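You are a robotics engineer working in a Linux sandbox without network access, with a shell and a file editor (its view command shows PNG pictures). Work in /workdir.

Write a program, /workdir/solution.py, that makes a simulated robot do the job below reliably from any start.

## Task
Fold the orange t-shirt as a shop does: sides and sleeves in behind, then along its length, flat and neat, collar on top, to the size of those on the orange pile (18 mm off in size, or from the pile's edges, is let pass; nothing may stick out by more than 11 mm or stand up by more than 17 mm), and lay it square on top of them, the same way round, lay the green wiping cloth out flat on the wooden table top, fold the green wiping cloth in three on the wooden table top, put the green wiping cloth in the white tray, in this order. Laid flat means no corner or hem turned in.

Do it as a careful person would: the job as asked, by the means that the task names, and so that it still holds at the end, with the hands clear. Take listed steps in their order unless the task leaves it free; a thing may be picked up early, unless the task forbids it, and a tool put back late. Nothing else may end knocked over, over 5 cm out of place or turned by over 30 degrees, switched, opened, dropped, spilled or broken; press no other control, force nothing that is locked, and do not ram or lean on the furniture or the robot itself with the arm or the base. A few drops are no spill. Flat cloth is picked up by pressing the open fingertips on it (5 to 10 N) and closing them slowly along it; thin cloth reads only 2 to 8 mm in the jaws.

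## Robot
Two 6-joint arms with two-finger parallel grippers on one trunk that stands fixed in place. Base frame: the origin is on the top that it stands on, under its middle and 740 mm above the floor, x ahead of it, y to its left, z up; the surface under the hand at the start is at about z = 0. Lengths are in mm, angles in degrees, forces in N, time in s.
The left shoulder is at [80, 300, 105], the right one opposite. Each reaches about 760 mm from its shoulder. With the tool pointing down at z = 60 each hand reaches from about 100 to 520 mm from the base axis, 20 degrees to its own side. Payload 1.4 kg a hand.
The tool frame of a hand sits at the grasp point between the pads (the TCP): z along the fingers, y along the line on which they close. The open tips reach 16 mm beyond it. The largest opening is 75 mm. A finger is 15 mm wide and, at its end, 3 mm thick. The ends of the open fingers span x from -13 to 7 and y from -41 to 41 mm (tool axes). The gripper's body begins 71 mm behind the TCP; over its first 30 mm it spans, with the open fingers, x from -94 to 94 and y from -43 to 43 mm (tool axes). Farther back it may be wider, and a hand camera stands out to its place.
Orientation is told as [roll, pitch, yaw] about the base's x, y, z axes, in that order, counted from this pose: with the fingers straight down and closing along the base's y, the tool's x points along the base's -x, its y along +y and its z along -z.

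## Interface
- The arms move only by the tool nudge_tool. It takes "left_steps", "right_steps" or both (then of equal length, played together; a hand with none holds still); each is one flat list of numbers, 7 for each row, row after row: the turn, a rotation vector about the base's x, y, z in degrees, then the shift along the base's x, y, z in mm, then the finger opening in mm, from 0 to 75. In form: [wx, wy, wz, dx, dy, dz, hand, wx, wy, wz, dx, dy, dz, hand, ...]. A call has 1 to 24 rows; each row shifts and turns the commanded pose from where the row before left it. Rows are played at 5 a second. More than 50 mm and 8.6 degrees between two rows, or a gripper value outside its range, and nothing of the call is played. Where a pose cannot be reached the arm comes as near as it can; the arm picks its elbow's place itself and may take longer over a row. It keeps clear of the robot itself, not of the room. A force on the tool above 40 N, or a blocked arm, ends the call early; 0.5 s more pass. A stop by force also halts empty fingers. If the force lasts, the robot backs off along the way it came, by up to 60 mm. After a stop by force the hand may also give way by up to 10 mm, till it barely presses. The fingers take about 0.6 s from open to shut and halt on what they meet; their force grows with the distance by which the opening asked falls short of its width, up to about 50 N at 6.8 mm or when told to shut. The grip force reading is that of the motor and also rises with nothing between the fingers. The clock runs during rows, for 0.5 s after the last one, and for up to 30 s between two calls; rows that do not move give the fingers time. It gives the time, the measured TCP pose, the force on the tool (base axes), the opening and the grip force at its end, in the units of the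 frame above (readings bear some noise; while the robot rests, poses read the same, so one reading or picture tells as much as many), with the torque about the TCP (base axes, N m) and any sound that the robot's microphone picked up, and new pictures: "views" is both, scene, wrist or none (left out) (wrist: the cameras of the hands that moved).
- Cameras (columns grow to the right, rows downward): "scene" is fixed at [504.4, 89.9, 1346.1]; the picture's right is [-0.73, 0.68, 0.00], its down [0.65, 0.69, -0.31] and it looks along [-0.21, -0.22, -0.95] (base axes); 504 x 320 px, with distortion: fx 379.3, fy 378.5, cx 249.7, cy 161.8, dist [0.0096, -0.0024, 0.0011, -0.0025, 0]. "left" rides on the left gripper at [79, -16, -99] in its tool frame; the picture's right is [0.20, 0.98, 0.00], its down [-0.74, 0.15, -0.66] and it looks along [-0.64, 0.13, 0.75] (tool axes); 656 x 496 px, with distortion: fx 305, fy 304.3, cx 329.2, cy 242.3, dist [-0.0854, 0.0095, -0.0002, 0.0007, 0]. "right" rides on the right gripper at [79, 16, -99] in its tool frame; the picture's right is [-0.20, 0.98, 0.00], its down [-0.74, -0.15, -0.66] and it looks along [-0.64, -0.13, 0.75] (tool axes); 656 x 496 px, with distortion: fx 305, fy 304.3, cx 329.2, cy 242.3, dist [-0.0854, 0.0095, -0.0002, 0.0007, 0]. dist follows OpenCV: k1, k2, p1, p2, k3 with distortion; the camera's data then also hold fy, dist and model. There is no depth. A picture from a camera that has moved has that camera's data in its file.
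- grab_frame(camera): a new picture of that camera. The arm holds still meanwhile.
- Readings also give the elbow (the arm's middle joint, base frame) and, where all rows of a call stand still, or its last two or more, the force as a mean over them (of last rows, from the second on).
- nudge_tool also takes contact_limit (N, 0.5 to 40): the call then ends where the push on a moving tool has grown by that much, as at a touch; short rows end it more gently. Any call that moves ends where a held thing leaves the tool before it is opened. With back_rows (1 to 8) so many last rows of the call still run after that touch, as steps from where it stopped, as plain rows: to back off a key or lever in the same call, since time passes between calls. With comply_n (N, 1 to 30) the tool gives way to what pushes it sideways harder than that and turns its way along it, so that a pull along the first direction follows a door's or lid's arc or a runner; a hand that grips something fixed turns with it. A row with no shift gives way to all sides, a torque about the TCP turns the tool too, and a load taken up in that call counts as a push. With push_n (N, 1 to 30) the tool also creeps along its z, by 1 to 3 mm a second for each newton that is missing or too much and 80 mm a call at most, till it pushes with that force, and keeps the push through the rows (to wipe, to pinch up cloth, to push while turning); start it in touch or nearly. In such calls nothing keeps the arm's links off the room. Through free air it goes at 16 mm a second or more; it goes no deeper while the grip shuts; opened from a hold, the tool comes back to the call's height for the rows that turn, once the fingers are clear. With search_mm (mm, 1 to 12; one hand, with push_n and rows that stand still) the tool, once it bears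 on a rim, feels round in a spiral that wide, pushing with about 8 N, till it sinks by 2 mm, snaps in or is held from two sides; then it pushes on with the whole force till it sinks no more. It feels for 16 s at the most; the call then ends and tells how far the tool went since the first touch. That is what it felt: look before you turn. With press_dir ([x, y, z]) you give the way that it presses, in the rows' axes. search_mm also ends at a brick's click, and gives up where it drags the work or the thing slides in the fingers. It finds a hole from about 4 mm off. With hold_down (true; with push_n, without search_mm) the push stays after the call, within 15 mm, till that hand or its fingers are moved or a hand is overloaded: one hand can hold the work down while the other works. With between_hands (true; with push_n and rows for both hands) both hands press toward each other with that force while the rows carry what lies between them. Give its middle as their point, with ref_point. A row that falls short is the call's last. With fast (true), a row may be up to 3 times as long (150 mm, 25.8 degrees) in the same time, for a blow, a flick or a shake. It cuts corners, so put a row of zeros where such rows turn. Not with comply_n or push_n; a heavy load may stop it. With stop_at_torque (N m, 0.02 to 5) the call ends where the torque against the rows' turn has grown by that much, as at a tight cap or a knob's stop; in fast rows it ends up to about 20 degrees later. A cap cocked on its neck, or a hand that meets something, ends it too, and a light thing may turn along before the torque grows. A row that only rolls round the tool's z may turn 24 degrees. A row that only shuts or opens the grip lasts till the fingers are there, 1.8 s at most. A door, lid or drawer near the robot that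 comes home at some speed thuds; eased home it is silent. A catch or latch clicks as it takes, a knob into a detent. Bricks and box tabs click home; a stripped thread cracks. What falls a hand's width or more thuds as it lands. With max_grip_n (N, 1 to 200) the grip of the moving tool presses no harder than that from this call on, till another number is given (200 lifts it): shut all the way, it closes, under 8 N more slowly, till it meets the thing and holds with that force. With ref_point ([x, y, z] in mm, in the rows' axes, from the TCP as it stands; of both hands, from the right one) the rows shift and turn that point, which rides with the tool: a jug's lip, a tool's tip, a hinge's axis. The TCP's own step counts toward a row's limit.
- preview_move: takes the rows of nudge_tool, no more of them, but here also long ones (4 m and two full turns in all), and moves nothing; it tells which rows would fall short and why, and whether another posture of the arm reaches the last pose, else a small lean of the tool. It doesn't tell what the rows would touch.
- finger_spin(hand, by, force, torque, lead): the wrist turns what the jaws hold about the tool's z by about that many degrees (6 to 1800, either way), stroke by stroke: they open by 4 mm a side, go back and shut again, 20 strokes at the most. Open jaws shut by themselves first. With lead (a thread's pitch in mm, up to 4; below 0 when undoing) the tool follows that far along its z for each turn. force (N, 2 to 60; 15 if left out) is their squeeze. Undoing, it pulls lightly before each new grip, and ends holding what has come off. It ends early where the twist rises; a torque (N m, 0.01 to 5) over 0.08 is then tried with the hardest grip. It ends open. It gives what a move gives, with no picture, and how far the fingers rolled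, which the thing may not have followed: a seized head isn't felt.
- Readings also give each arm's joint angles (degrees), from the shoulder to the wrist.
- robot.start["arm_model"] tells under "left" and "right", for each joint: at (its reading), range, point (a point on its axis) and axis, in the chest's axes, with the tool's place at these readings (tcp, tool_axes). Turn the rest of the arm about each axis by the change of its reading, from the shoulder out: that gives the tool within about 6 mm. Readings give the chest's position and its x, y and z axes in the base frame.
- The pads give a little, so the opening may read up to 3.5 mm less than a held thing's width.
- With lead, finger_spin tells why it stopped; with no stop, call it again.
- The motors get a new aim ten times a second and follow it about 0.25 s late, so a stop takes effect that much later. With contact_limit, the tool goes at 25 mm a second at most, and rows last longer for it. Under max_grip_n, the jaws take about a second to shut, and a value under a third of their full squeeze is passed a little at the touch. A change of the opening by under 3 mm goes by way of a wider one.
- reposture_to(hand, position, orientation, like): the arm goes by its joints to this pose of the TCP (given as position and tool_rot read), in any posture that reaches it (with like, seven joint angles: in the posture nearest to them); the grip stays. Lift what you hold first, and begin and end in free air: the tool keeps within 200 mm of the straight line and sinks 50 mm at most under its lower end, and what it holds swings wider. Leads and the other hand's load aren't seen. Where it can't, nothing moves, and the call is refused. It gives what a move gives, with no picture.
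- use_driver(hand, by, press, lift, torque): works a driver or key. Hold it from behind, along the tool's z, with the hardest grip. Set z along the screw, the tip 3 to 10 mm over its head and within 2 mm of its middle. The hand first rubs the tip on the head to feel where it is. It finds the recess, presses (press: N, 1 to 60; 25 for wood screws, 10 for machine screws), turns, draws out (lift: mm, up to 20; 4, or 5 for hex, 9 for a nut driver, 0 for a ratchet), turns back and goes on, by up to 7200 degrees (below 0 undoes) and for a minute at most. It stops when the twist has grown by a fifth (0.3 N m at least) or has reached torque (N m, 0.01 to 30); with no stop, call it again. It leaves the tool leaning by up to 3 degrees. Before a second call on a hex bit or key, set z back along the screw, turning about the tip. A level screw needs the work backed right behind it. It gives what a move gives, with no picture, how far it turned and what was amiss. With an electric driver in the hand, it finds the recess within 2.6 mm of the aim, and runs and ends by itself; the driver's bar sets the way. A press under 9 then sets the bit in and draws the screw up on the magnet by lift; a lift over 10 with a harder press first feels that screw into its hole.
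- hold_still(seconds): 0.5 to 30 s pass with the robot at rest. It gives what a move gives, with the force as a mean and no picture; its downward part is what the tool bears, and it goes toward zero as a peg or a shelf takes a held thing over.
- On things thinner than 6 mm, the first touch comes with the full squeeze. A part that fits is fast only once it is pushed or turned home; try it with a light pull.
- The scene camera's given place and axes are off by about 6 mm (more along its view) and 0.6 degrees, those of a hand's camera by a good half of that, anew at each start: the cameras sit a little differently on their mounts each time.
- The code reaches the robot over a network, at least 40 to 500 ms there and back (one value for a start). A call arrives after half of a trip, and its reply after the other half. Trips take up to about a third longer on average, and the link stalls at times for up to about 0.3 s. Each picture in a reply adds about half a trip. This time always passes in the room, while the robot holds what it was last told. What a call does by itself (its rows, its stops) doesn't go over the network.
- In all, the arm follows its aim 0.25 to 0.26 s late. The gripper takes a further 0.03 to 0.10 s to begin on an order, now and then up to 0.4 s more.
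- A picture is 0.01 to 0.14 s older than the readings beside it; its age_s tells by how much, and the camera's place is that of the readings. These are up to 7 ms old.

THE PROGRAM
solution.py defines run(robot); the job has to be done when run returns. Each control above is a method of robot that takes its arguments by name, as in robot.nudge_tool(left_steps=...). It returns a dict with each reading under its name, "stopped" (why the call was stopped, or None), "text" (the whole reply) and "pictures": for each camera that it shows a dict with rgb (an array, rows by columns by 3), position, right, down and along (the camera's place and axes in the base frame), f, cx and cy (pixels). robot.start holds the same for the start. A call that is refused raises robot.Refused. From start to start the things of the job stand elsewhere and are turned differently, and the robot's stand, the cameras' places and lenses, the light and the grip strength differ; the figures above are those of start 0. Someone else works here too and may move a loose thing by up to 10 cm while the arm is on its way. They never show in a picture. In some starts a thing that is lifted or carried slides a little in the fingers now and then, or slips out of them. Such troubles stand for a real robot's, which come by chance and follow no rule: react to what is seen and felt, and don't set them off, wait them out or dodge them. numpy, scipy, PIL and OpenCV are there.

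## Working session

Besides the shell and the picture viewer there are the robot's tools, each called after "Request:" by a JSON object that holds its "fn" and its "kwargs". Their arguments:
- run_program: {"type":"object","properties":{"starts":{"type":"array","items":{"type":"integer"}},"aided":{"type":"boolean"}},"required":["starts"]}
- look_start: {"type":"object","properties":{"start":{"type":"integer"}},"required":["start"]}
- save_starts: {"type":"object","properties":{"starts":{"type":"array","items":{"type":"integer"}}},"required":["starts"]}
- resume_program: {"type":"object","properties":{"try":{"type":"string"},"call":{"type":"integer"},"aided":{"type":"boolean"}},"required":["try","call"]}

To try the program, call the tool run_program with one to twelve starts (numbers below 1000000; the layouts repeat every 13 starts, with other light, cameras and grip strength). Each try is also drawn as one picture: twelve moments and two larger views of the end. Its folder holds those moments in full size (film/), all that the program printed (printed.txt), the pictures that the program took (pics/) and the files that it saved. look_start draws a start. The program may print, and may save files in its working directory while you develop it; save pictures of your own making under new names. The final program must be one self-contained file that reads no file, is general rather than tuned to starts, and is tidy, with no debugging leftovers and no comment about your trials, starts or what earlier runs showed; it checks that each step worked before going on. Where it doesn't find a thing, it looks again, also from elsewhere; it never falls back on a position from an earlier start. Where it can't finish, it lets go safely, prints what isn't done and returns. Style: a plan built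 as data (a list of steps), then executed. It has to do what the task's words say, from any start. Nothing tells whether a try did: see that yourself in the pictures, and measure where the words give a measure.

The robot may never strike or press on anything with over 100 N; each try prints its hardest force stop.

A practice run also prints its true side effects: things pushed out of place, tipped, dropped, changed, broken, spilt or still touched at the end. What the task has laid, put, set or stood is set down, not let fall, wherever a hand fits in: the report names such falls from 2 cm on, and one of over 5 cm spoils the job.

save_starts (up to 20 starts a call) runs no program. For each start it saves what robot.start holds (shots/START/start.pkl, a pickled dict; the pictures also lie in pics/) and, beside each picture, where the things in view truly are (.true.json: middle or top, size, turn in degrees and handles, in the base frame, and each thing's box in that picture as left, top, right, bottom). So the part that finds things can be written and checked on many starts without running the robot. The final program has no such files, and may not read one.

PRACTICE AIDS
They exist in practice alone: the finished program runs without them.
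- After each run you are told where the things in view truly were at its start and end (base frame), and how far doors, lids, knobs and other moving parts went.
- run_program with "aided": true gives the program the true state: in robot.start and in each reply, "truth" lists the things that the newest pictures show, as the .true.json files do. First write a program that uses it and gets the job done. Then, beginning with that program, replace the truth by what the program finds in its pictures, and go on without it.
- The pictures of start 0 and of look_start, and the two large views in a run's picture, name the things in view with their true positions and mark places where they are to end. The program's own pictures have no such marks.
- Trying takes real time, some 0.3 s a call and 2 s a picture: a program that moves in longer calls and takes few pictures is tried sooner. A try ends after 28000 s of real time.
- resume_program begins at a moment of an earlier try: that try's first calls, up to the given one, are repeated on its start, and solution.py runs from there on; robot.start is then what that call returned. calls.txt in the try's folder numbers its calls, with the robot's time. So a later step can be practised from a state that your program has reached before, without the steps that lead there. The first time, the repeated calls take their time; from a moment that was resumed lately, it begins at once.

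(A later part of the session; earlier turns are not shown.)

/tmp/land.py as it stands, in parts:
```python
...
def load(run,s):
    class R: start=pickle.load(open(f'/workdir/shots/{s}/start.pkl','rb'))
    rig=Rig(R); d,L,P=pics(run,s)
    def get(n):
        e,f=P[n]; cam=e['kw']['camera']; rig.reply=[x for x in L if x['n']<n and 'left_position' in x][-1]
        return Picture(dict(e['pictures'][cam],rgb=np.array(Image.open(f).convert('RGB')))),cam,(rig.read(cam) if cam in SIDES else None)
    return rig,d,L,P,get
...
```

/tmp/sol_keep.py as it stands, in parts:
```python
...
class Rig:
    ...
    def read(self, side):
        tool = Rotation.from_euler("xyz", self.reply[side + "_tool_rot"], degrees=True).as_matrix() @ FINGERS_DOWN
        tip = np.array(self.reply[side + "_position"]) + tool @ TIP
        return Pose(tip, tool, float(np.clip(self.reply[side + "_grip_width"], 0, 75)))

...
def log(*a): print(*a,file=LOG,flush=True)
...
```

View /workdir/v/a.png

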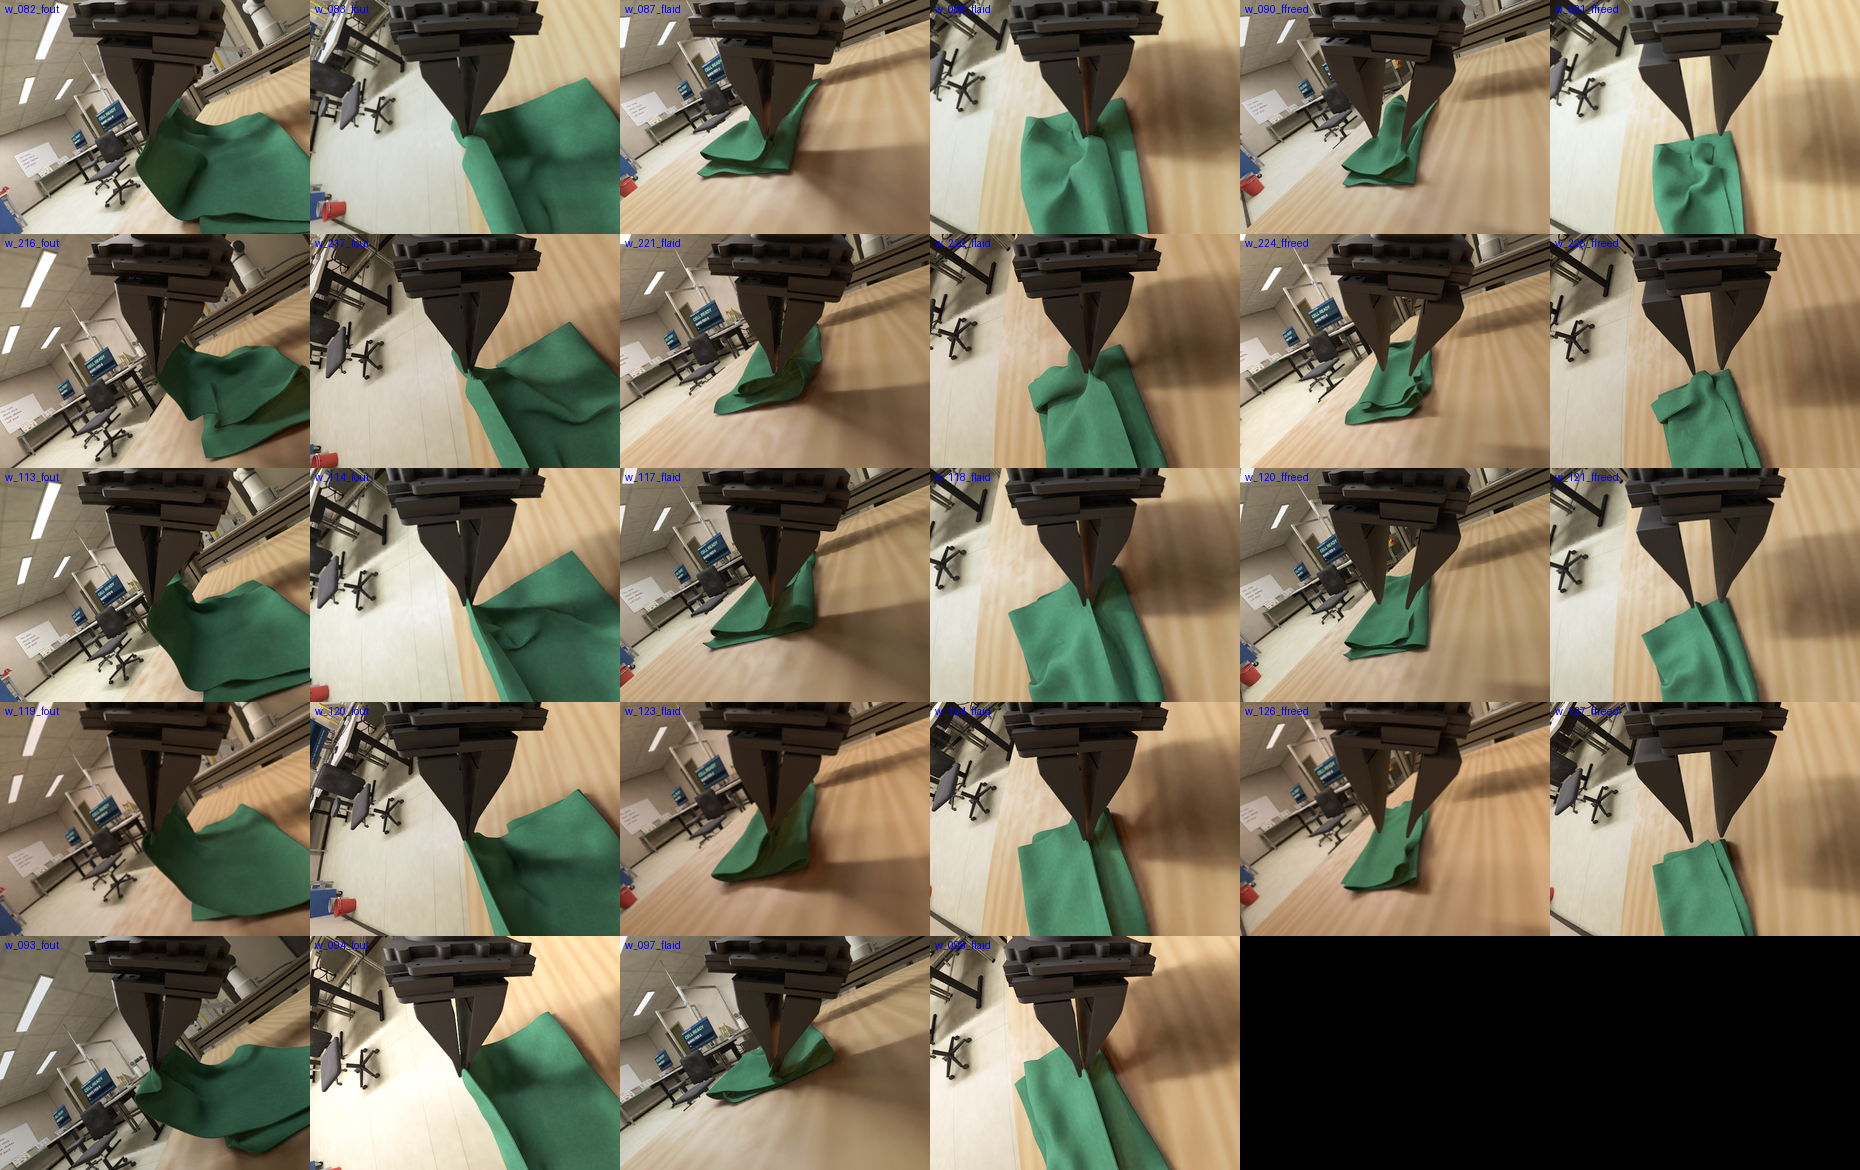

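```bash
cd /workdir && cat > /tmp/an/fold4.py <<'E'
import sys,re,ast,glob,numpy as np
np.set_printoptions(precision=0,suppress=True,linewidth=200)
for run in sys.argv[1:]:
  for s in range(13):
    try: L=open(f'/workdir/runs/{run}_start{s}/log.txt').read().splitlines()
    except: continue
    for i,l in enumerate(L):
        if l.startswith('STEP fold the green'):
            T0=[x for x in L[:i] if x.startswith('TRUTH')][-1]; rest=L[i+1:]; j=next((k for k,x in enumerate(rest) if x.startswith('STEP')),len(rest)); rest=rest[:j]
            Ts=[T0]+[x for x in rest if x.startswith('TRUTH')]
            C=[np.array(ast.literal_eval(x[x.index('{'):])['own_corners']) for x in Ts]
            c=C[0]; o=np.argsort(c[:,0]); near,far=o[:2],o[2:]; near=near[np.argsort(-c[near,1])]; far=far[np.argsort(-c[far,1])]
            a=c[far,:2].mean(0)-c[near,:2].mean(0); a/=np.linalg.norm(a); R=np.array([a,[-a[1],a[0]]]); org=c[far,:2].mean(0)
            f=lambda k,idx:np.column_stack([(C[k][idx,:2]-org)@R.T,C[k][idx,2]]).round().astype(int).tolist()
            pair=[x for x in rest if x.startswith('lay slant')]; ln=[x for x in rest if ' held ' in x]
            print(run,s,l.split()[7],'near0',f(0,near),*[f'| {f(k,near)}' for k in range(1,min(len(C),3))],'far',f(min(len(C),3)-1,far),re.sub(r"array|[{}'()]",'',pair[0][4:]) if pair else '')
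            if ln:
                v=[np.array([float(y) for y in x.split()]) for x in re.findall(r'\|. \[(.*?)\]',ln[0])]; d=v[0][:2]-v[1][:2]; print('     pair heading - cloth heading',round(np.degrees(np.arctan2(d[1],d[0])-np.arctan2(a[1],a[0]))-90,1),'z',v[0][2],v[1][2])
E
python3 /tmp/an/fold4.py 023 024
```

```text
023 0 call near0 [[-373, 120, 5], [-370, -120, 19]] | [[7, 99, 50], [-15, -121, 126]] | [[-104, 130, 4], [-103, -110, 22]] far [[-54, 147, 1], [11, -100, 3]] slant 0 width 146 left: [-87.,  -2.], right: [-83.,  -7.]
     pair heading - cloth heading -1.3 z 16.2 7.9
023 1 call near0 [[-368, 119, 16], [-375, -119, 1]] | [[-10, 112, 89], [1, -109, 90]] | [[-106, 122, 18], [-101, -114, 7]] far [[-32, 140, 2], [0, -113, 1]] slant 0 width 167 left: [-87.,   9.], right: [-82.,   4.]
     pair heading - cloth heading 3.8 z 18.3 10.3
023 2 call near0 [[-374, 124, 1], [-373, -124, 12]] | [[-2, 104, 79], [-6, -111, 121]] | [[-114, 114, 8], [-93, -104, 23]] far [[-30, 136, 13], [-6, -115, 1]] slant 0 width 144 left: [-86.,  12.], right: [-78.,   5.]
     pair heading - cloth heading 5.1 z 14.6 6.0
023 4 call near0 [[-382, 123, 1], [-368, -123, 7]] | [[-9, 118, 88], [5, -111, 111]] | [[-119, 125, 7], [-104, -114, 15]] far [[-30, 138, 5], [17, -109, 13]] slant 0 width 185 left: [-85.,   7.], right: [-75.,  -3.]
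     pair heading - cloth heading 6.5 z 18.4 8.6
023 5 call near0 [[-386, 118, 4], [-368, -118, 1]] | [[-10, 121, 97], [12, -113, 102]] | [[-104, 117, 5], [-99, -115, 11]] far [[-35, 121, 1], [36, -115, 1]] slant 0 width 192 left: [-85.,   4.], right: [-79.,  -2.]
     pair heading - cloth heading 4.6 z 10.6 9.6
024 1 call near0 [[-365, 125, 1], [-377, -125, 5]] | [[5, 100, 101], [9, -119, 112]] | [[-105, 104, 24], [-103, -118, 10]] far [[0, 124, 5], [-11, -125, 12]] slant 0 width 185 left: [-78.,   4.], right: [-72.,  -2.]
     pair heading - cloth heading 3.2 z 15.6 9.6
024 4 call near0 [[-362, 124, 1], [-385, -124, 4]] | [[7, 106, 84], [-20, -129, 107]] | [[-107, 117, 6], [-121, -129, 14]] far [[-31, 149, 1], [-12, -104, 1]] slant 0 width 201 left: [-84.,   1.], right: [-75.,  -7.]
     pair heading - cloth heading -4.3 z 10.2 8.9
024 4 call near0 [[-379, 122, 4], [-381, -122, 1]] | [[-15, 108, 101], [-13, -119, 114]] | [[-125, 105, 22], [-105, -127, 25]] far [[-14, 137, 2], [-7, -117, 1]] slant 0 width 200 left: [-86.,   9.], right: [-79.,   1.]
     pair heading - cloth heading 0.7 z 16.3 8.5
024 5 call near0 [[-365, 122, 1], [-374, -122, 1]] | [[2, 92, 98], [5, -145, 85]] | [[-105, 105, 8], [-87, -140, 4]] far [[-1, 120, 11], [-14, -108, 9]] slant 0 width 203 left: [-86.,   9.], right: [-80.,   4.]
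     pair heading - cloth heading -0.3 z 12.2 8.2
024 6 call near0 [[-359, 117, 1], [-347, -117, 1]] | [[13, 129, 93], [7, -102, 96]] | [[-107, 123, 4], [-106, -118, 5]] far [[-9, 129, 7], [22, -122, 5]] slant 0 width 200 left: [-78.,  -4.], right: [-69., -12.]
     pair heading - cloth heading -4.2 z 5.6 8.9
024 7 call near0 [[-379, 122, 7], [-382, -122, 10]] | [[3, 114, 94], [-2, -125, 121]] | [[-106, 121, 10], [-109, -122, 17]] far [[11, 123, 1], [-17, -127, 1]] slant 0 width 199 left: [-78.,   2.], right: [-73.,  -3.]
     pair heading - cloth heading 0.2 z 8.8 8.0
024 9 call near0 [[-382, 118, 11], [-375, -118, 1]] | [[-23, 122, 75], [2, -101, 113]] | [[-133, 131, 13], [-119, -107, 5]] far [[-68, 138, 12], [26, -94, 3]] slant 0 width 167 left: [-84.,   2.], right: [-78.,  -4.]
     pair heading - cloth heading 6.5 z 16.2 6.1
024 11 call near0 [[-362, 122, 9], [-367, -122, 1]] | [[12, 116, 107], [20, -128, 98]] | [[-94, 117, 14], [-99, -128, 11]] far [[18, 121, 1], [-21, -121, 5]] slant 0 width 207 left: [-78.,  -2.], right: [-75.,  -5.]
     pair heading - cloth heading -0.7 z 6.8 7.3
```

```bash
cd /workdir && sed -i "s/'far',f(min(len(C),3)-1,far)/'far',*[f(k,far) for k in range(min(len(C),3))]/; s/'near0',f(0,near),\*\[f'| {f(k,near)}' for k in range(1,min(len(C),3))\],//" /tmp/an/fold4.py && python3 /tmp/an/fold4.py 023 024 | grep far | cut -c1-150; sed -n '/fold the green/,/STEP bring/p' runs/024_start9/log.txt | cut -c1-260 | sed -n 7,13p; python3 - <<'E'
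import pickle,numpy as np
np.set_printoptions(precision=1,suppress=True,linewidth=200)
L=pickle.load(open('/workdir/runs/024_start9/log.pkl','rb'))
for e in L:
    if e['n']==91 and e['name']=='nudge_tool':
        print(np.hstack([np.cumsum(np.reshape(e['kw'][s+'_steps'],(-1,7))[:,:6],axis=0) for s in('left','right')]))
E
```

```text
023 0 call far [[-5, 123, 15], [5, -123, 6]] [[-8, 123, 15], [7, -122, 6]] [[-54, 147, 1], [11, -100, 3]] slant 0 width 146 left: [-87.,  -2.], right:
023 1 call far [[-8, 125, 17], [8, -125, 1]] [[-28, 132, 17], [-1, -117, 1]] [[-32, 140, 2], [0, -113, 1]] slant 0 width 167 left: [-87.,   9.], right
023 2 call far [[-3, 123, 14], [3, -123, 1]] [[-7, 123, 13], [-12, -126, 1]] [[-30, 136, 13], [-6, -115, 1]] slant 0 width 144 left: [-86.,  12.], rig
023 4 call far [[-4, 123, 14], [4, -123, 14]] [[-29, 129, 14], [15, -111, 14]] [[-30, 138, 5], [17, -109, 13]] slant 0 width 185 left: [-85.,   7.], r
023 5 call far [[-10, 123, 1], [10, -123, 1]] [[-34, 119, 1], [36, -116, 1]] [[-35, 121, 1], [36, -115, 1]] slant 0 width 192 left: [-85.,   4.], righ
024 1 call far [[2, 123, 17], [-2, -123, 12]] [[-2, 122, 11], [-13, -123, 12]] [[0, 124, 5], [-11, -125, 12]] slant 0 width 185 left: [-78.,   4.], ri
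024 4 call far [[3, 124, 1], [-3, -124, 6]] [[-28, 146, 1], [-12, -106, 1]] [[-31, 149, 1], [-12, -104, 1]] slant 0 width 201 left: [-84.,   1.], righ
024 4 call far [[3, 125, 3], [-3, -125, 1]] [[-9, 134, 3], [-8, -118, 1]] [[-14, 137, 2], [-7, -117, 1]] slant 0 width 200 left: [-86.,   9.], right: 
024 5 call far [[10, 115, 13], [-10, -115, 15]] [[2, 118, 11], [-13, -111, 8]] [[-1, 120, 11], [-14, -108, 9]] slant 0 width 203 left: [-86.,   9.], r
024 6 call far [[-13, 124, 22], [13, -124, 15]] [[-18, 127, 18], [19, -121, 13]] [[-9, 129, 7], [22, -122, 5]] slant 0 width 200 left: [-78.,  -4.], r
024 7 call far [[1, 126, 1], [-1, -126, 1]] [[11, 123, 1], [-17, -127, 1]] [[11, 123, 1], [-17, -127, 1]] slant 0 width 199 left: [-78.,   2.], right:
024 9 call far [[-6, 122, 12], [6, -122, 6]] [[-42, 124, 12], [26, -112, 5]] [[-68, 138, 12], [26, -94, 3]] slant 0 width 167 left: [-84.,   2.], righ
024 11 call far [[19, 119, 7], [-19, -119, 12]] [[19, 119, 2], [-19, -119, 5]] [[18, 121, 1], [-21, -121, 5]] slant 0 width 207 left: [-78.,  -2.], ri
 90 held     t=155.0 |l [ 277.7 -183.5   16.2] err[-7.9 -0.3  1.5] rot[-0.   0.5 -0.1] F[ 0.  -1.3  0.2] w1.7 |r [ 303.1 -348.2    6.1] err[-5.3  0.5 -4.9] rot[-0.1  0.6  0. ] F[-0.2 -0.1 -1.9] w2.8 
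lay slant 0 width 167 {'left': array([-84.,   2.]), 'right': array([-78.,  -4.])}
held at 35
 91 carry    t=159.5 |l [ 629.5 -163.   107.6] err[-8.3 -4.9  1.6] rot[-0.4  0.7 -0.5] F[-3.8  2.8 -0.3] w2.0 |r [ 655.4 -329.6  108. ] err[-6.5  3.9  2. ] rot[0.4 0.8 0.7] F[-3.3  1.  -0.7] w2.8 
TRUTH 92 159.5 {'centre': [601.0, -252.0, 26.0], 'top_z': 134.0, 'own_corners': [[619.0, -122.0, 75.0], [653.0, -344.0, 113.0], [677.0, -354.0, 5.0], [600.0, -121.0, 12.0]], 'lies_open': 0.4}
 95 carry    t=163.1 |l [ 541.3 -167.8   29.2] err[ 3.6 -4.   1.4] rot[-0.8 -0.7 -0.7] F[ 4.  -5.6  0.6] w2.0 |r [ 560.1 -334.7   22.3] err[-1.7  4.4 -5.5] rot[-0.   1.  -0.1] F[ 1.6 -0.5 -0.6] w2.8 
 96 settled  t=164.0 |l [ 538.7 -167.4   28.3] err[ 4.3 -3.4  0.6] rot[-0.6 -0.7 -0.6] F[ 3.1 -3.3  1.5] w2.0 |r [ 560.1 -334.8   22.2] err[-3.1  4.2 -5.6] rot[-0.   1.  -0.1] F[ 0.5 -0.1 -1. ] w2.8 
[[  1.4   1.3  -0.2   8.2   0.8  15.2  -0.6   6.6   0.    9.9  -0.1  18.9]
 [  0.3  -2.5   0.1  27.6   4.   35.5   2.3   3.5  -0.4  29.9  -1.5  39.5]
 [ -0.8  -6.2   0.4  46.9   7.3  55.7   5.2   0.5  -0.8  49.8  -2.9  60. ]
 [ -2.6 -10.2   0.8  66.4   9.2  75.7   8.2  -2.5  -1.6  69.6  -2.9  80.5]
 [ -4.5 -14.2   1.2  86.   11.1  95.6  11.3  -5.5  -2.3  89.4  -2.8 100.9]
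 [ -7.  -18.5   1.3 105.6  12.7 115.3  14.3  -8.4  -3.  109.1  -2.4 121.1]
 [ -9.5 -22.9   1.5 125.3  14.4 134.9  17.4 -11.3  -3.7 128.9  -2.  141.4]
 [-11.8 -27.1   1.5 145.1  15.9 154.5  20.2 -14.1  -3.9 148.7  -1.5 161.5]
 [-14.1 -31.3   1.4 165.   17.5 174.   23.1 -16.9  -4.2 168.5  -1.  181.6]
 [-16.7 -34.8   0.3 185.3  19.2 193.5  23.2 -18.1  -5.1 188.7   0.2 202. ]
 [-19.3 -38.4  -0.8 205.6  20.9 212.9  23.4 -19.3  -5.9 208.9   1.5 222.4]
 [-20.  -39.9  -0.9 228.   22.3 207.6  23.5 -20.5  -6.9 231.1   2.9 217.2]
 [-20.7 -41.3  -1.  250.3  23.6 202.2  23.6 -21.7  -7.8 253.2   4.3 212.1]
 [-20.9 -41.9  -1.1 269.2  24.7 178.1  23.4 -22.2  -8.2 272.    5.5 188.1]
 [-21.2 -42.5  -1.1 288.   25.9 154.   23.2 -22.6  -8.6 290.7   6.7 164.1]
 [-21.4 -43.1  -1.1 306.8  27.  129.9  23.  -23.   -9.1 309.5   7.8 140.1]
 [-21.7 -43.7  -1.2 325.7  28.1 105.9  22.9 -23.4  -9.5 328.3   9.  116.2]
 [-21.9 -44.3  -1.2 344.5  29.2  81.8  22.7 -23.8 -10.  347.   10.2  92.2]
 [-21.9 -44.3  -1.2 344.5  29.2  81.8  22.7 -23.8 -10.  347.   10.2  92.2]]
```

```bash
cd /workdir && grep -l "clock" src/e*.py; cat tools/mock.py | head -80; cat tools/mk.sh; grep -n "" runs/024_start7/calls.txt | sed -n 105,112p | cut -c1-150; ls runs | grep -v "_start[0-9]*$" | head; sed -n 140,332p src/d_see.py | grep -n -A14 "^def box_frame\|^class Frame\|^def side_of"
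```

```text
src/e12.py
src/e4.py
"""kinematic mock: python3 tools/mock.py START ; cloth states are scripted by step name"""
import sys,os,pickle,json,numpy as np,cv2,time
os.makedirs('/tmp/mock',exist_ok=True); os.chdir('/tmp/mock'); os.system('rm -f /tmp/mock/*')
S={}; exec(open('/workdir/solution.py').read(),S); globals().update({k:v for k,v in S.items() if not k.startswith('__')})
n=int(sys.argv[1]); start=pickle.load(open(f'/workdir/shots/{n}/start.pkl','rb')); TT=json.load(open(f'/workdir/shots/{n}/pics/000_scene.true.json'))['things']
T={t['name']:t for t in sorted(TT,key=lambda t:t.get('centre',[0,0,0])[2])}
HALF=np.array([(3,0),(0,30),(-11,60),(1,82),(11,113),(37,170),(88,257),(106,278),(203,222),(197,184),(484,182)],float)
mir=lambda h:np.vstack([h,h[::-1]*[1,-1]]); put=lambda F,p:F.origin+np.array(p,float)@F.axes
neck=np.array(T['orange t-shirt']['neck'][:2]); F0=Frame(neck,0)
STRIP=np.array([(3,0),(-11,60),(8,100),(484,102)],float); box=lambda a,b:[(-a/2,-b/2),(-a/2,b/2),(a/2,b/2),(a/2,-b/2)]
P=T['folded orange t-shirt']; PF=Frame(P['centre'][:2],P['yaw']-90); W=T['white tray']; WF=Frame(W['centre'][:2],W['yaw'])
gc=np.array(T['green wiping cloth']['centre'][:2])
class World:
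    shirt=put(F0,mir(HALF)); green=gc+np.array([(-125,10),(-40,70),(50,60),(85,-35),(20,-105),(-35,-65)]); F=F0; gz=3; sz=3; k=0
w=World()
def render(cam):
    c=Camera(cam); im=np.zeros(c.rgb.shape,np.uint8); im[:]=(170,140,100)
    def poly(p,z,col,z0=None):
        p=np.vstack([np.linspace(a,b,12) for a,b in zip(p,np.roll(p,-1,0))])
        q=c.project(np.column_stack([p,np.full(len(p),z)]))
        if z0 is not None: q=np.vstack([q,c.project(np.column_stack([p,np.full(len(p),z0)]))])
        q=q[q[:,0]>-5000]
        if len(q)>2:
            q=(q*16).astype(np.int32); cv2.fillPoly(im,[cv2.convexHull(q) if z0 is not None else q],col,shift=4)
    poly(put(WF,box(310,180)),25,(190,188,182),0); poly(put(PF,mir(np.array(PILE_OUTLINE,float))),33,(180,90,35),6)
    if w.shirt is not None: poly(w.shirt,w.sz,(200,112,58))
    poly(w.green,w.gz,(50,110,75)); return dict(cam,rgb=cv2.GaussianBlur(im,(0,0),.7))
class Robot:
    class Refused(Exception): pass
    def __init__(s):
        s.start=start; s.r={k:v for k,v in start.items() if k!='pictures'}; s.r['stopped']=None; s.r['text']=''
        s.arm={d:Arm(d,start) for d in SIDES}; s.tcp={d:np.array(start[d+'_position']) for d in SIDES}; s.w={d:75 for d in SIDES}
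        s.R={d:Rotation.from_euler('xyz',start[d+'_tool_rot'],degrees=True).as_matrix()@FINGERS_DOWN for d in SIDES}; s.worst={}
    def slack(s):
        v=s.tcp['left']+s.R['left']@TIP-s.tcp['right']-s.R['right']@TIP; L=where('lay_by_two'); lim=190 if not L else 390 if not L['across'] else 330 if L['pair'].width>290 else 190
        return unit(v)*max(np.linalg.norm(v)-lim,0) if where('lay_by_two') and max(s.w.values())<1 and s.tcp['right'][2]>150 else 0
    def out(s):
        for d in SIDES:
            tcp=s.tcp[d].copy(); tcp[2]+=max(0,2-(tcp+s.R[d]@TIP)[2])
            s.r[d+'_position']=tcp+(s.slack() if d=='right' else 0); s.r[d+'_tool_rot']=Rotation.from_matrix(s.R[d]@FINGERS_DOWN).as_euler('xyz',degrees=True); s.r[d+'_grip_width']=max(s.w[d],4.5)
        return dict(s.r)
    def nudge_tool(s,left_steps=None,right_steps=None,fast=False,**kw):
        st={d:np.reshape(v,(-1,7)) for d,v in (('left',left_steps),('right',right_steps)) if v}; N=len(next(iter(st.values()))); assert N<=24; msg={}
        was=getattr(s,'pin',False)
        for k in range(N):
            for d,t in st.items():
                r=t[k]; f=3 if fast else 1; assert np.linalg.norm(r[:3])<=8.6*f and np.linalg.norm(r[3:6])<=50*f,(d,k,r)
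                s.tcp[d]=s.tcp[d]+r[3:6]; s.R[d]=Rotation.from_rotvec(r[:3],degrees=True).as_matrix()@s.R[d]; s.w[d]=r[6]
                p=Pose(s.tcp[d]+s.R[d]@TIP,s.R[d]); q,m=s.arm[d].solve(p.tip,p.tool)
                if m<.5 or abs(q[5])>118: msg['limit'+d]=(q.round(),round(m))
                if clearance(p)<12: msg['low'+d]=round(clearance(p))
                pts=p.tcp+HULL@p.tool.T; ins=(np.abs(PF.local(pts[:,:2]))<[125,110]).all(1)
                if p.tip[2]<120 and where('follow') and d=='left' and k==N-1 and p.tip[2]>34: msg['raised']=p.tip.round().tolist()
                if ins.any() and pts[ins,2].min()<(72 if w.shirt is None else 45): msg['pile'+d]=(round(pts[ins,2].min()),p.tip.round().tolist(),PF.local(pts[ins,:2])[np.argmin(pts[ins,2])].round().tolist())
            if pts[:,1].max()>440: msg['wall']=round(pts[:,1].max())
            class G: arms=s.arm
            g=spatial.distance.cdist(*[Rig.skeleton(G,d,Pose(s.tcp[d]+s.R[d]@TIP,s.R[d])) for d in SIDES]).min()
            if g<118 and g<msg.get('gap',999): msg['gap']=round(g); msg['at']=[(s.tcp[d]+s.R[d]@TIP).round().tolist() for d in SIDES]+[s.R['left'][:,2].round(2).tolist()]
        if msg: S['log']('   !!',msg)
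        s.r['clock']+=N*.2+.7
        script(s)
        return s.out()
    def reposture_to(s,**kw): return s.out()
    def grab_frame(s,camera):
        cam=dict(start['pictures'][camera]); r=s.out()
        if camera in SIDES:
            g=1 if camera=='right' else -1; R=s.R[camera]
            cam['position']=r[camera+'_position']+R@[79,16*g,-99]; cam['right']=R@[-0.2028*g,0.9792,0]; cam['down']=R@[-0.7390,-0.1531*g,-0.6561]; cam['along']=R@[-0.6425,-0.1331*g,0.7547]
        r['pictures']={camera:render(cam)}; return r
def where(name):
    f=sys._getframe()
    while f:
        if f.f_code.co_name==name: return f.f_locals
        f=f.f_back
def script(r):
    MAT=where('execute')['job'].mat if where('execute') and where('execute')['job'].pile.pose is not None else None
    L=where('fold_side')
    if L and where('carry'): w.shirt=put(F0,np.vstack([STRIP,(HALF if L['sign']>0 else STRIP)[::-1]*[1,-1]]))
    L=where('swing_strip')
    if L: G=L['goal']; w.F=Frame(G.place(11,0),G.heading); w.shirt=put(w.F,mir(STRIP)); w.sz=9
#!/bin/bash
# mk.sh starts... : build, then mock
cd /workdir; tools/build.sh a_kin.py b_cam.py c_rig.py d_see.py e_hand.py f_shirt.py g_green.py h_plan.py dev.py ${DRV:-e16.py}
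cp solution.py /tmp/sol_keep.py; sed -i -E 's/lay_flat, lies_flat, [0-9]+,/lay_flat, lies_flat, 5,/' solution.py
for s in "$@"; do timeout 280 python3 tools/mock.py $s 2>&1 | tail -5; grep -E "${PAT:-!!|SETBACK|LEFT}" /tmp/mock/log.txt | grep -v "{'lowleft': [-0-9]*}" | cut -c1-230 | head -${N:-24}; done
cp /tmp/sol_keep.py solution.py
105:105 166.4 s nudge_tool
106:106 171.1 s nudge_tool
107:107 172.8 s nudge_tool
108:108 174.7 s nudge_tool
109:109 174.7 s grab_frame
110:110 177.3 s nudge_tool
111:111 177.4 s grab_frame
112:112 177.6 s grab_frame
5:class Frame:
6-    """A place and a heading on the table: u runs along the heading, v to its left."""
7-
8-    def __init__(self, origin, heading):
9-        self.origin, self.heading = np.array(origin, float), wrap(heading)
10-        self.axes = np.array([along(heading), along(heading + 90)])
11-
12-    def local(self, xy):
13-        return (np.asarray(xy) - self.origin) @ self.axes.T
14-
15-    def place(self, u, v):
16-        return self.origin + np.array([u, v]) @ self.axes
17-
18-
19-def fit_line(points):
--
29:def box_frame(patch, heading):
30-    """The middle and axis of a roughly oblong patch, within 45 degrees of `heading`, its length and its width."""
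31-    centre, _, angle = cv2.minAreaRect(patch.outline.astype(np.float32))
32-    frame = Frame(centre, heading + wrap(angle - heading, 90))
33-    for _ in range(2):
34-        local = frame.local(patch.outline)
35-        low, high = local[:, 0].min(), local[:, 0].max()
36-        inset = min(35, (high - low) / 4)
37-        sides = local[(local[:, 0] > low + inset) & (local[:, 0] < high - inset)]
38-        middle = (sides[:, 1].min() + sides[:, 1].max()) / 2
39-        left, right = fit_line(sides[sides[:, 1] > middle]), fit_line(sides[sides[:, 1] < middle])
40-        frame = Frame(frame.place((low + high) / 2, (left[0] + right[0]) / 2),
41-                      frame.heading + math.degrees((left[1] + right[1]) / 2))
42-    return frame, np.ptp(frame.local(patch.outline)[:, 0]), left[0] - right[0]
43-
--
190:def side_of(patch, frame, u, sign):
191-    """How far the patch reaches from the frame's axis at u, on the side `sign`."""
192-    local = frame.local(patch.outline)
193-    return (local[np.abs(local[:, 0] - u) < 8, 1] * sign).max(initial=-100)
```

```bash
cd /workdir && sed -n 80,140p tools/mock.py; grep -n -B2 -A8 "clock" src/e12.py | cut -c1-220 | head -40; cat /tmp/ed.py
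```

```text
    if L: G=L['goal']; w.F=Frame(G.place(11,0),G.heading); w.shirt=put(w.F,mir(STRIP)); w.sz=9
    if where('fold_length') and where('let_go'): w.shirt=put(Frame(w.F.place(365,0),w.F.heading),box(244,212)); w.sz=13
    if where('turn_round') and where('slide'): w.shirt=put(Frame((452,min(-180,P['centre'][1]-315)),11),box(244,212))
    if where('stack') and where('let_go'): w.shirt=put(PF,box(244,212)); w.sz=54
    if where('dump'): w.shirt=None
    if where('trail') and where('carry') and r.tcp['right'][2]<50:
        w.green=np.array([(275,-595),(230,-380),(310,-250 if w.k==0 else -175),(350,-370)]); w.k+=1
    L=where('lay_by_two')
    if L and r.tcp['right'][2]<60 and where('follow') and 'heights' in L:
        w.green=put(MAT,np.array([(-136,30),(70,165),(80,-60),(70,-285),(-136,-150),(-95,-60)])@Frame((0,0),13).axes+[76,0]) if not L['across'] else put(Frame(MAT.place(42,-45),MAT.heading+13),box(240,378)) if L['width']>280 else put(Frame(MAT.place(40,0),MAT.heading),box(340,245)) if L['way']>0 else put(MAT,box(376,246))
        if L['way']>0 and not where('open_up'):
            w.b=getattr(w,'b',0)+1
            if w.b==1: w.green=put(Frame(MAT.place(40,0),MAT.heading),[(-170,-60),(-170,122),(185,122),(185,-122),(-100,-122)])
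    if where('fold_in_three') and where('let_go'): w.green=put(Frame(MAT.place(123,0),MAT.heading),box(128,245))
    if where('draw_near'): w.green=put(Frame(MAT.place(-88,45),0),box(128,245))
    if where('into_tray') and where('let_go'): w.green=put(WF,box(245,128))
r=Robot(); t=time.process_time(); S['run'](r); print('clock',r.r['clock'],'cpu',time.process_time()-t)
24-        G.update(inset=size[0],bite=size[1],outside=size[2],drop=end[0],back=end[1],tilt=[0,0,25,-25][rng.integers(4)],opening=[24,50][rng.integers(2)],slide=[0,0,25][rng.integers(3)])
25-        log('VARIANT',G)
26:    while rig.reply['clock']<400:
27-        try:
28-            cloth=find_green(rig,job); flat=cloth.area>0.85*CLOTH_AREA
29-            if flat:
30-                frame,length,width=box_frame(cloth,MAT.heading); flat=length>width+60
31-            if flat:
32-                lies_flat(cloth); E=corner_errors(rig,frame); cycle+=1
33-                bad=[v for v in (-1,1) if E[1,v]>12]
34-                for how in [[draw_near,rub_out],[rub_out,draw_near],[draw_out,rub_out]][(cycle+n)%3]:
--
38-                    cloth=find_green(rig,job); frame,length,width=box_frame(cloth,MAT.heading); lies_flat(cloth); E=corner_errors(rig,frame)
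39-                    bad=[v for v in (-1,1) if E[1,v]>12]
40:                if rig.reply['clock']>370: break
41-                vary(); grips=None
42-                for way in (-1,1):
43-                    try: grips=corner_grips(rig,cloth,frame,length,width,way); break
44-                    except Setback as e: log('NO',way,e)
45-                if grips: log('LAY from',way,{s:round(wrap(g.normal-frame.heading)) for s,g in grips.items()}); spread(rig,cloth,grips); job.green_at=MAT.origin; continue
46-            vary(); pair=best_pair(rig,cloth) if cloth.area>0.42*CLOTH_AREA else None
47-            log('LAY','pair' if pair else 'open_up')
48-            spread(rig,cloth,pair) if pair else open_up(rig,cloth)
def sub(path, old, new, count=1):
    s=open(path).read(); assert old in s, (path, old[:60]); open(path,'w').write(s.replace(old,new,count))
def cut(path, a, b, new):
    s=open(path).read(); i=s.index(a); j=s.index(b,i) if b else len(s); open(path,'w').write(s[:i]+new+s[j:])
c,e,f,g,h,d=('/workdir/src/'+n+'.py' for n in 'c_rig e_hand f_shirt g_green h_plan dev'.split()); m='/workdir/tools/mock.py'
```

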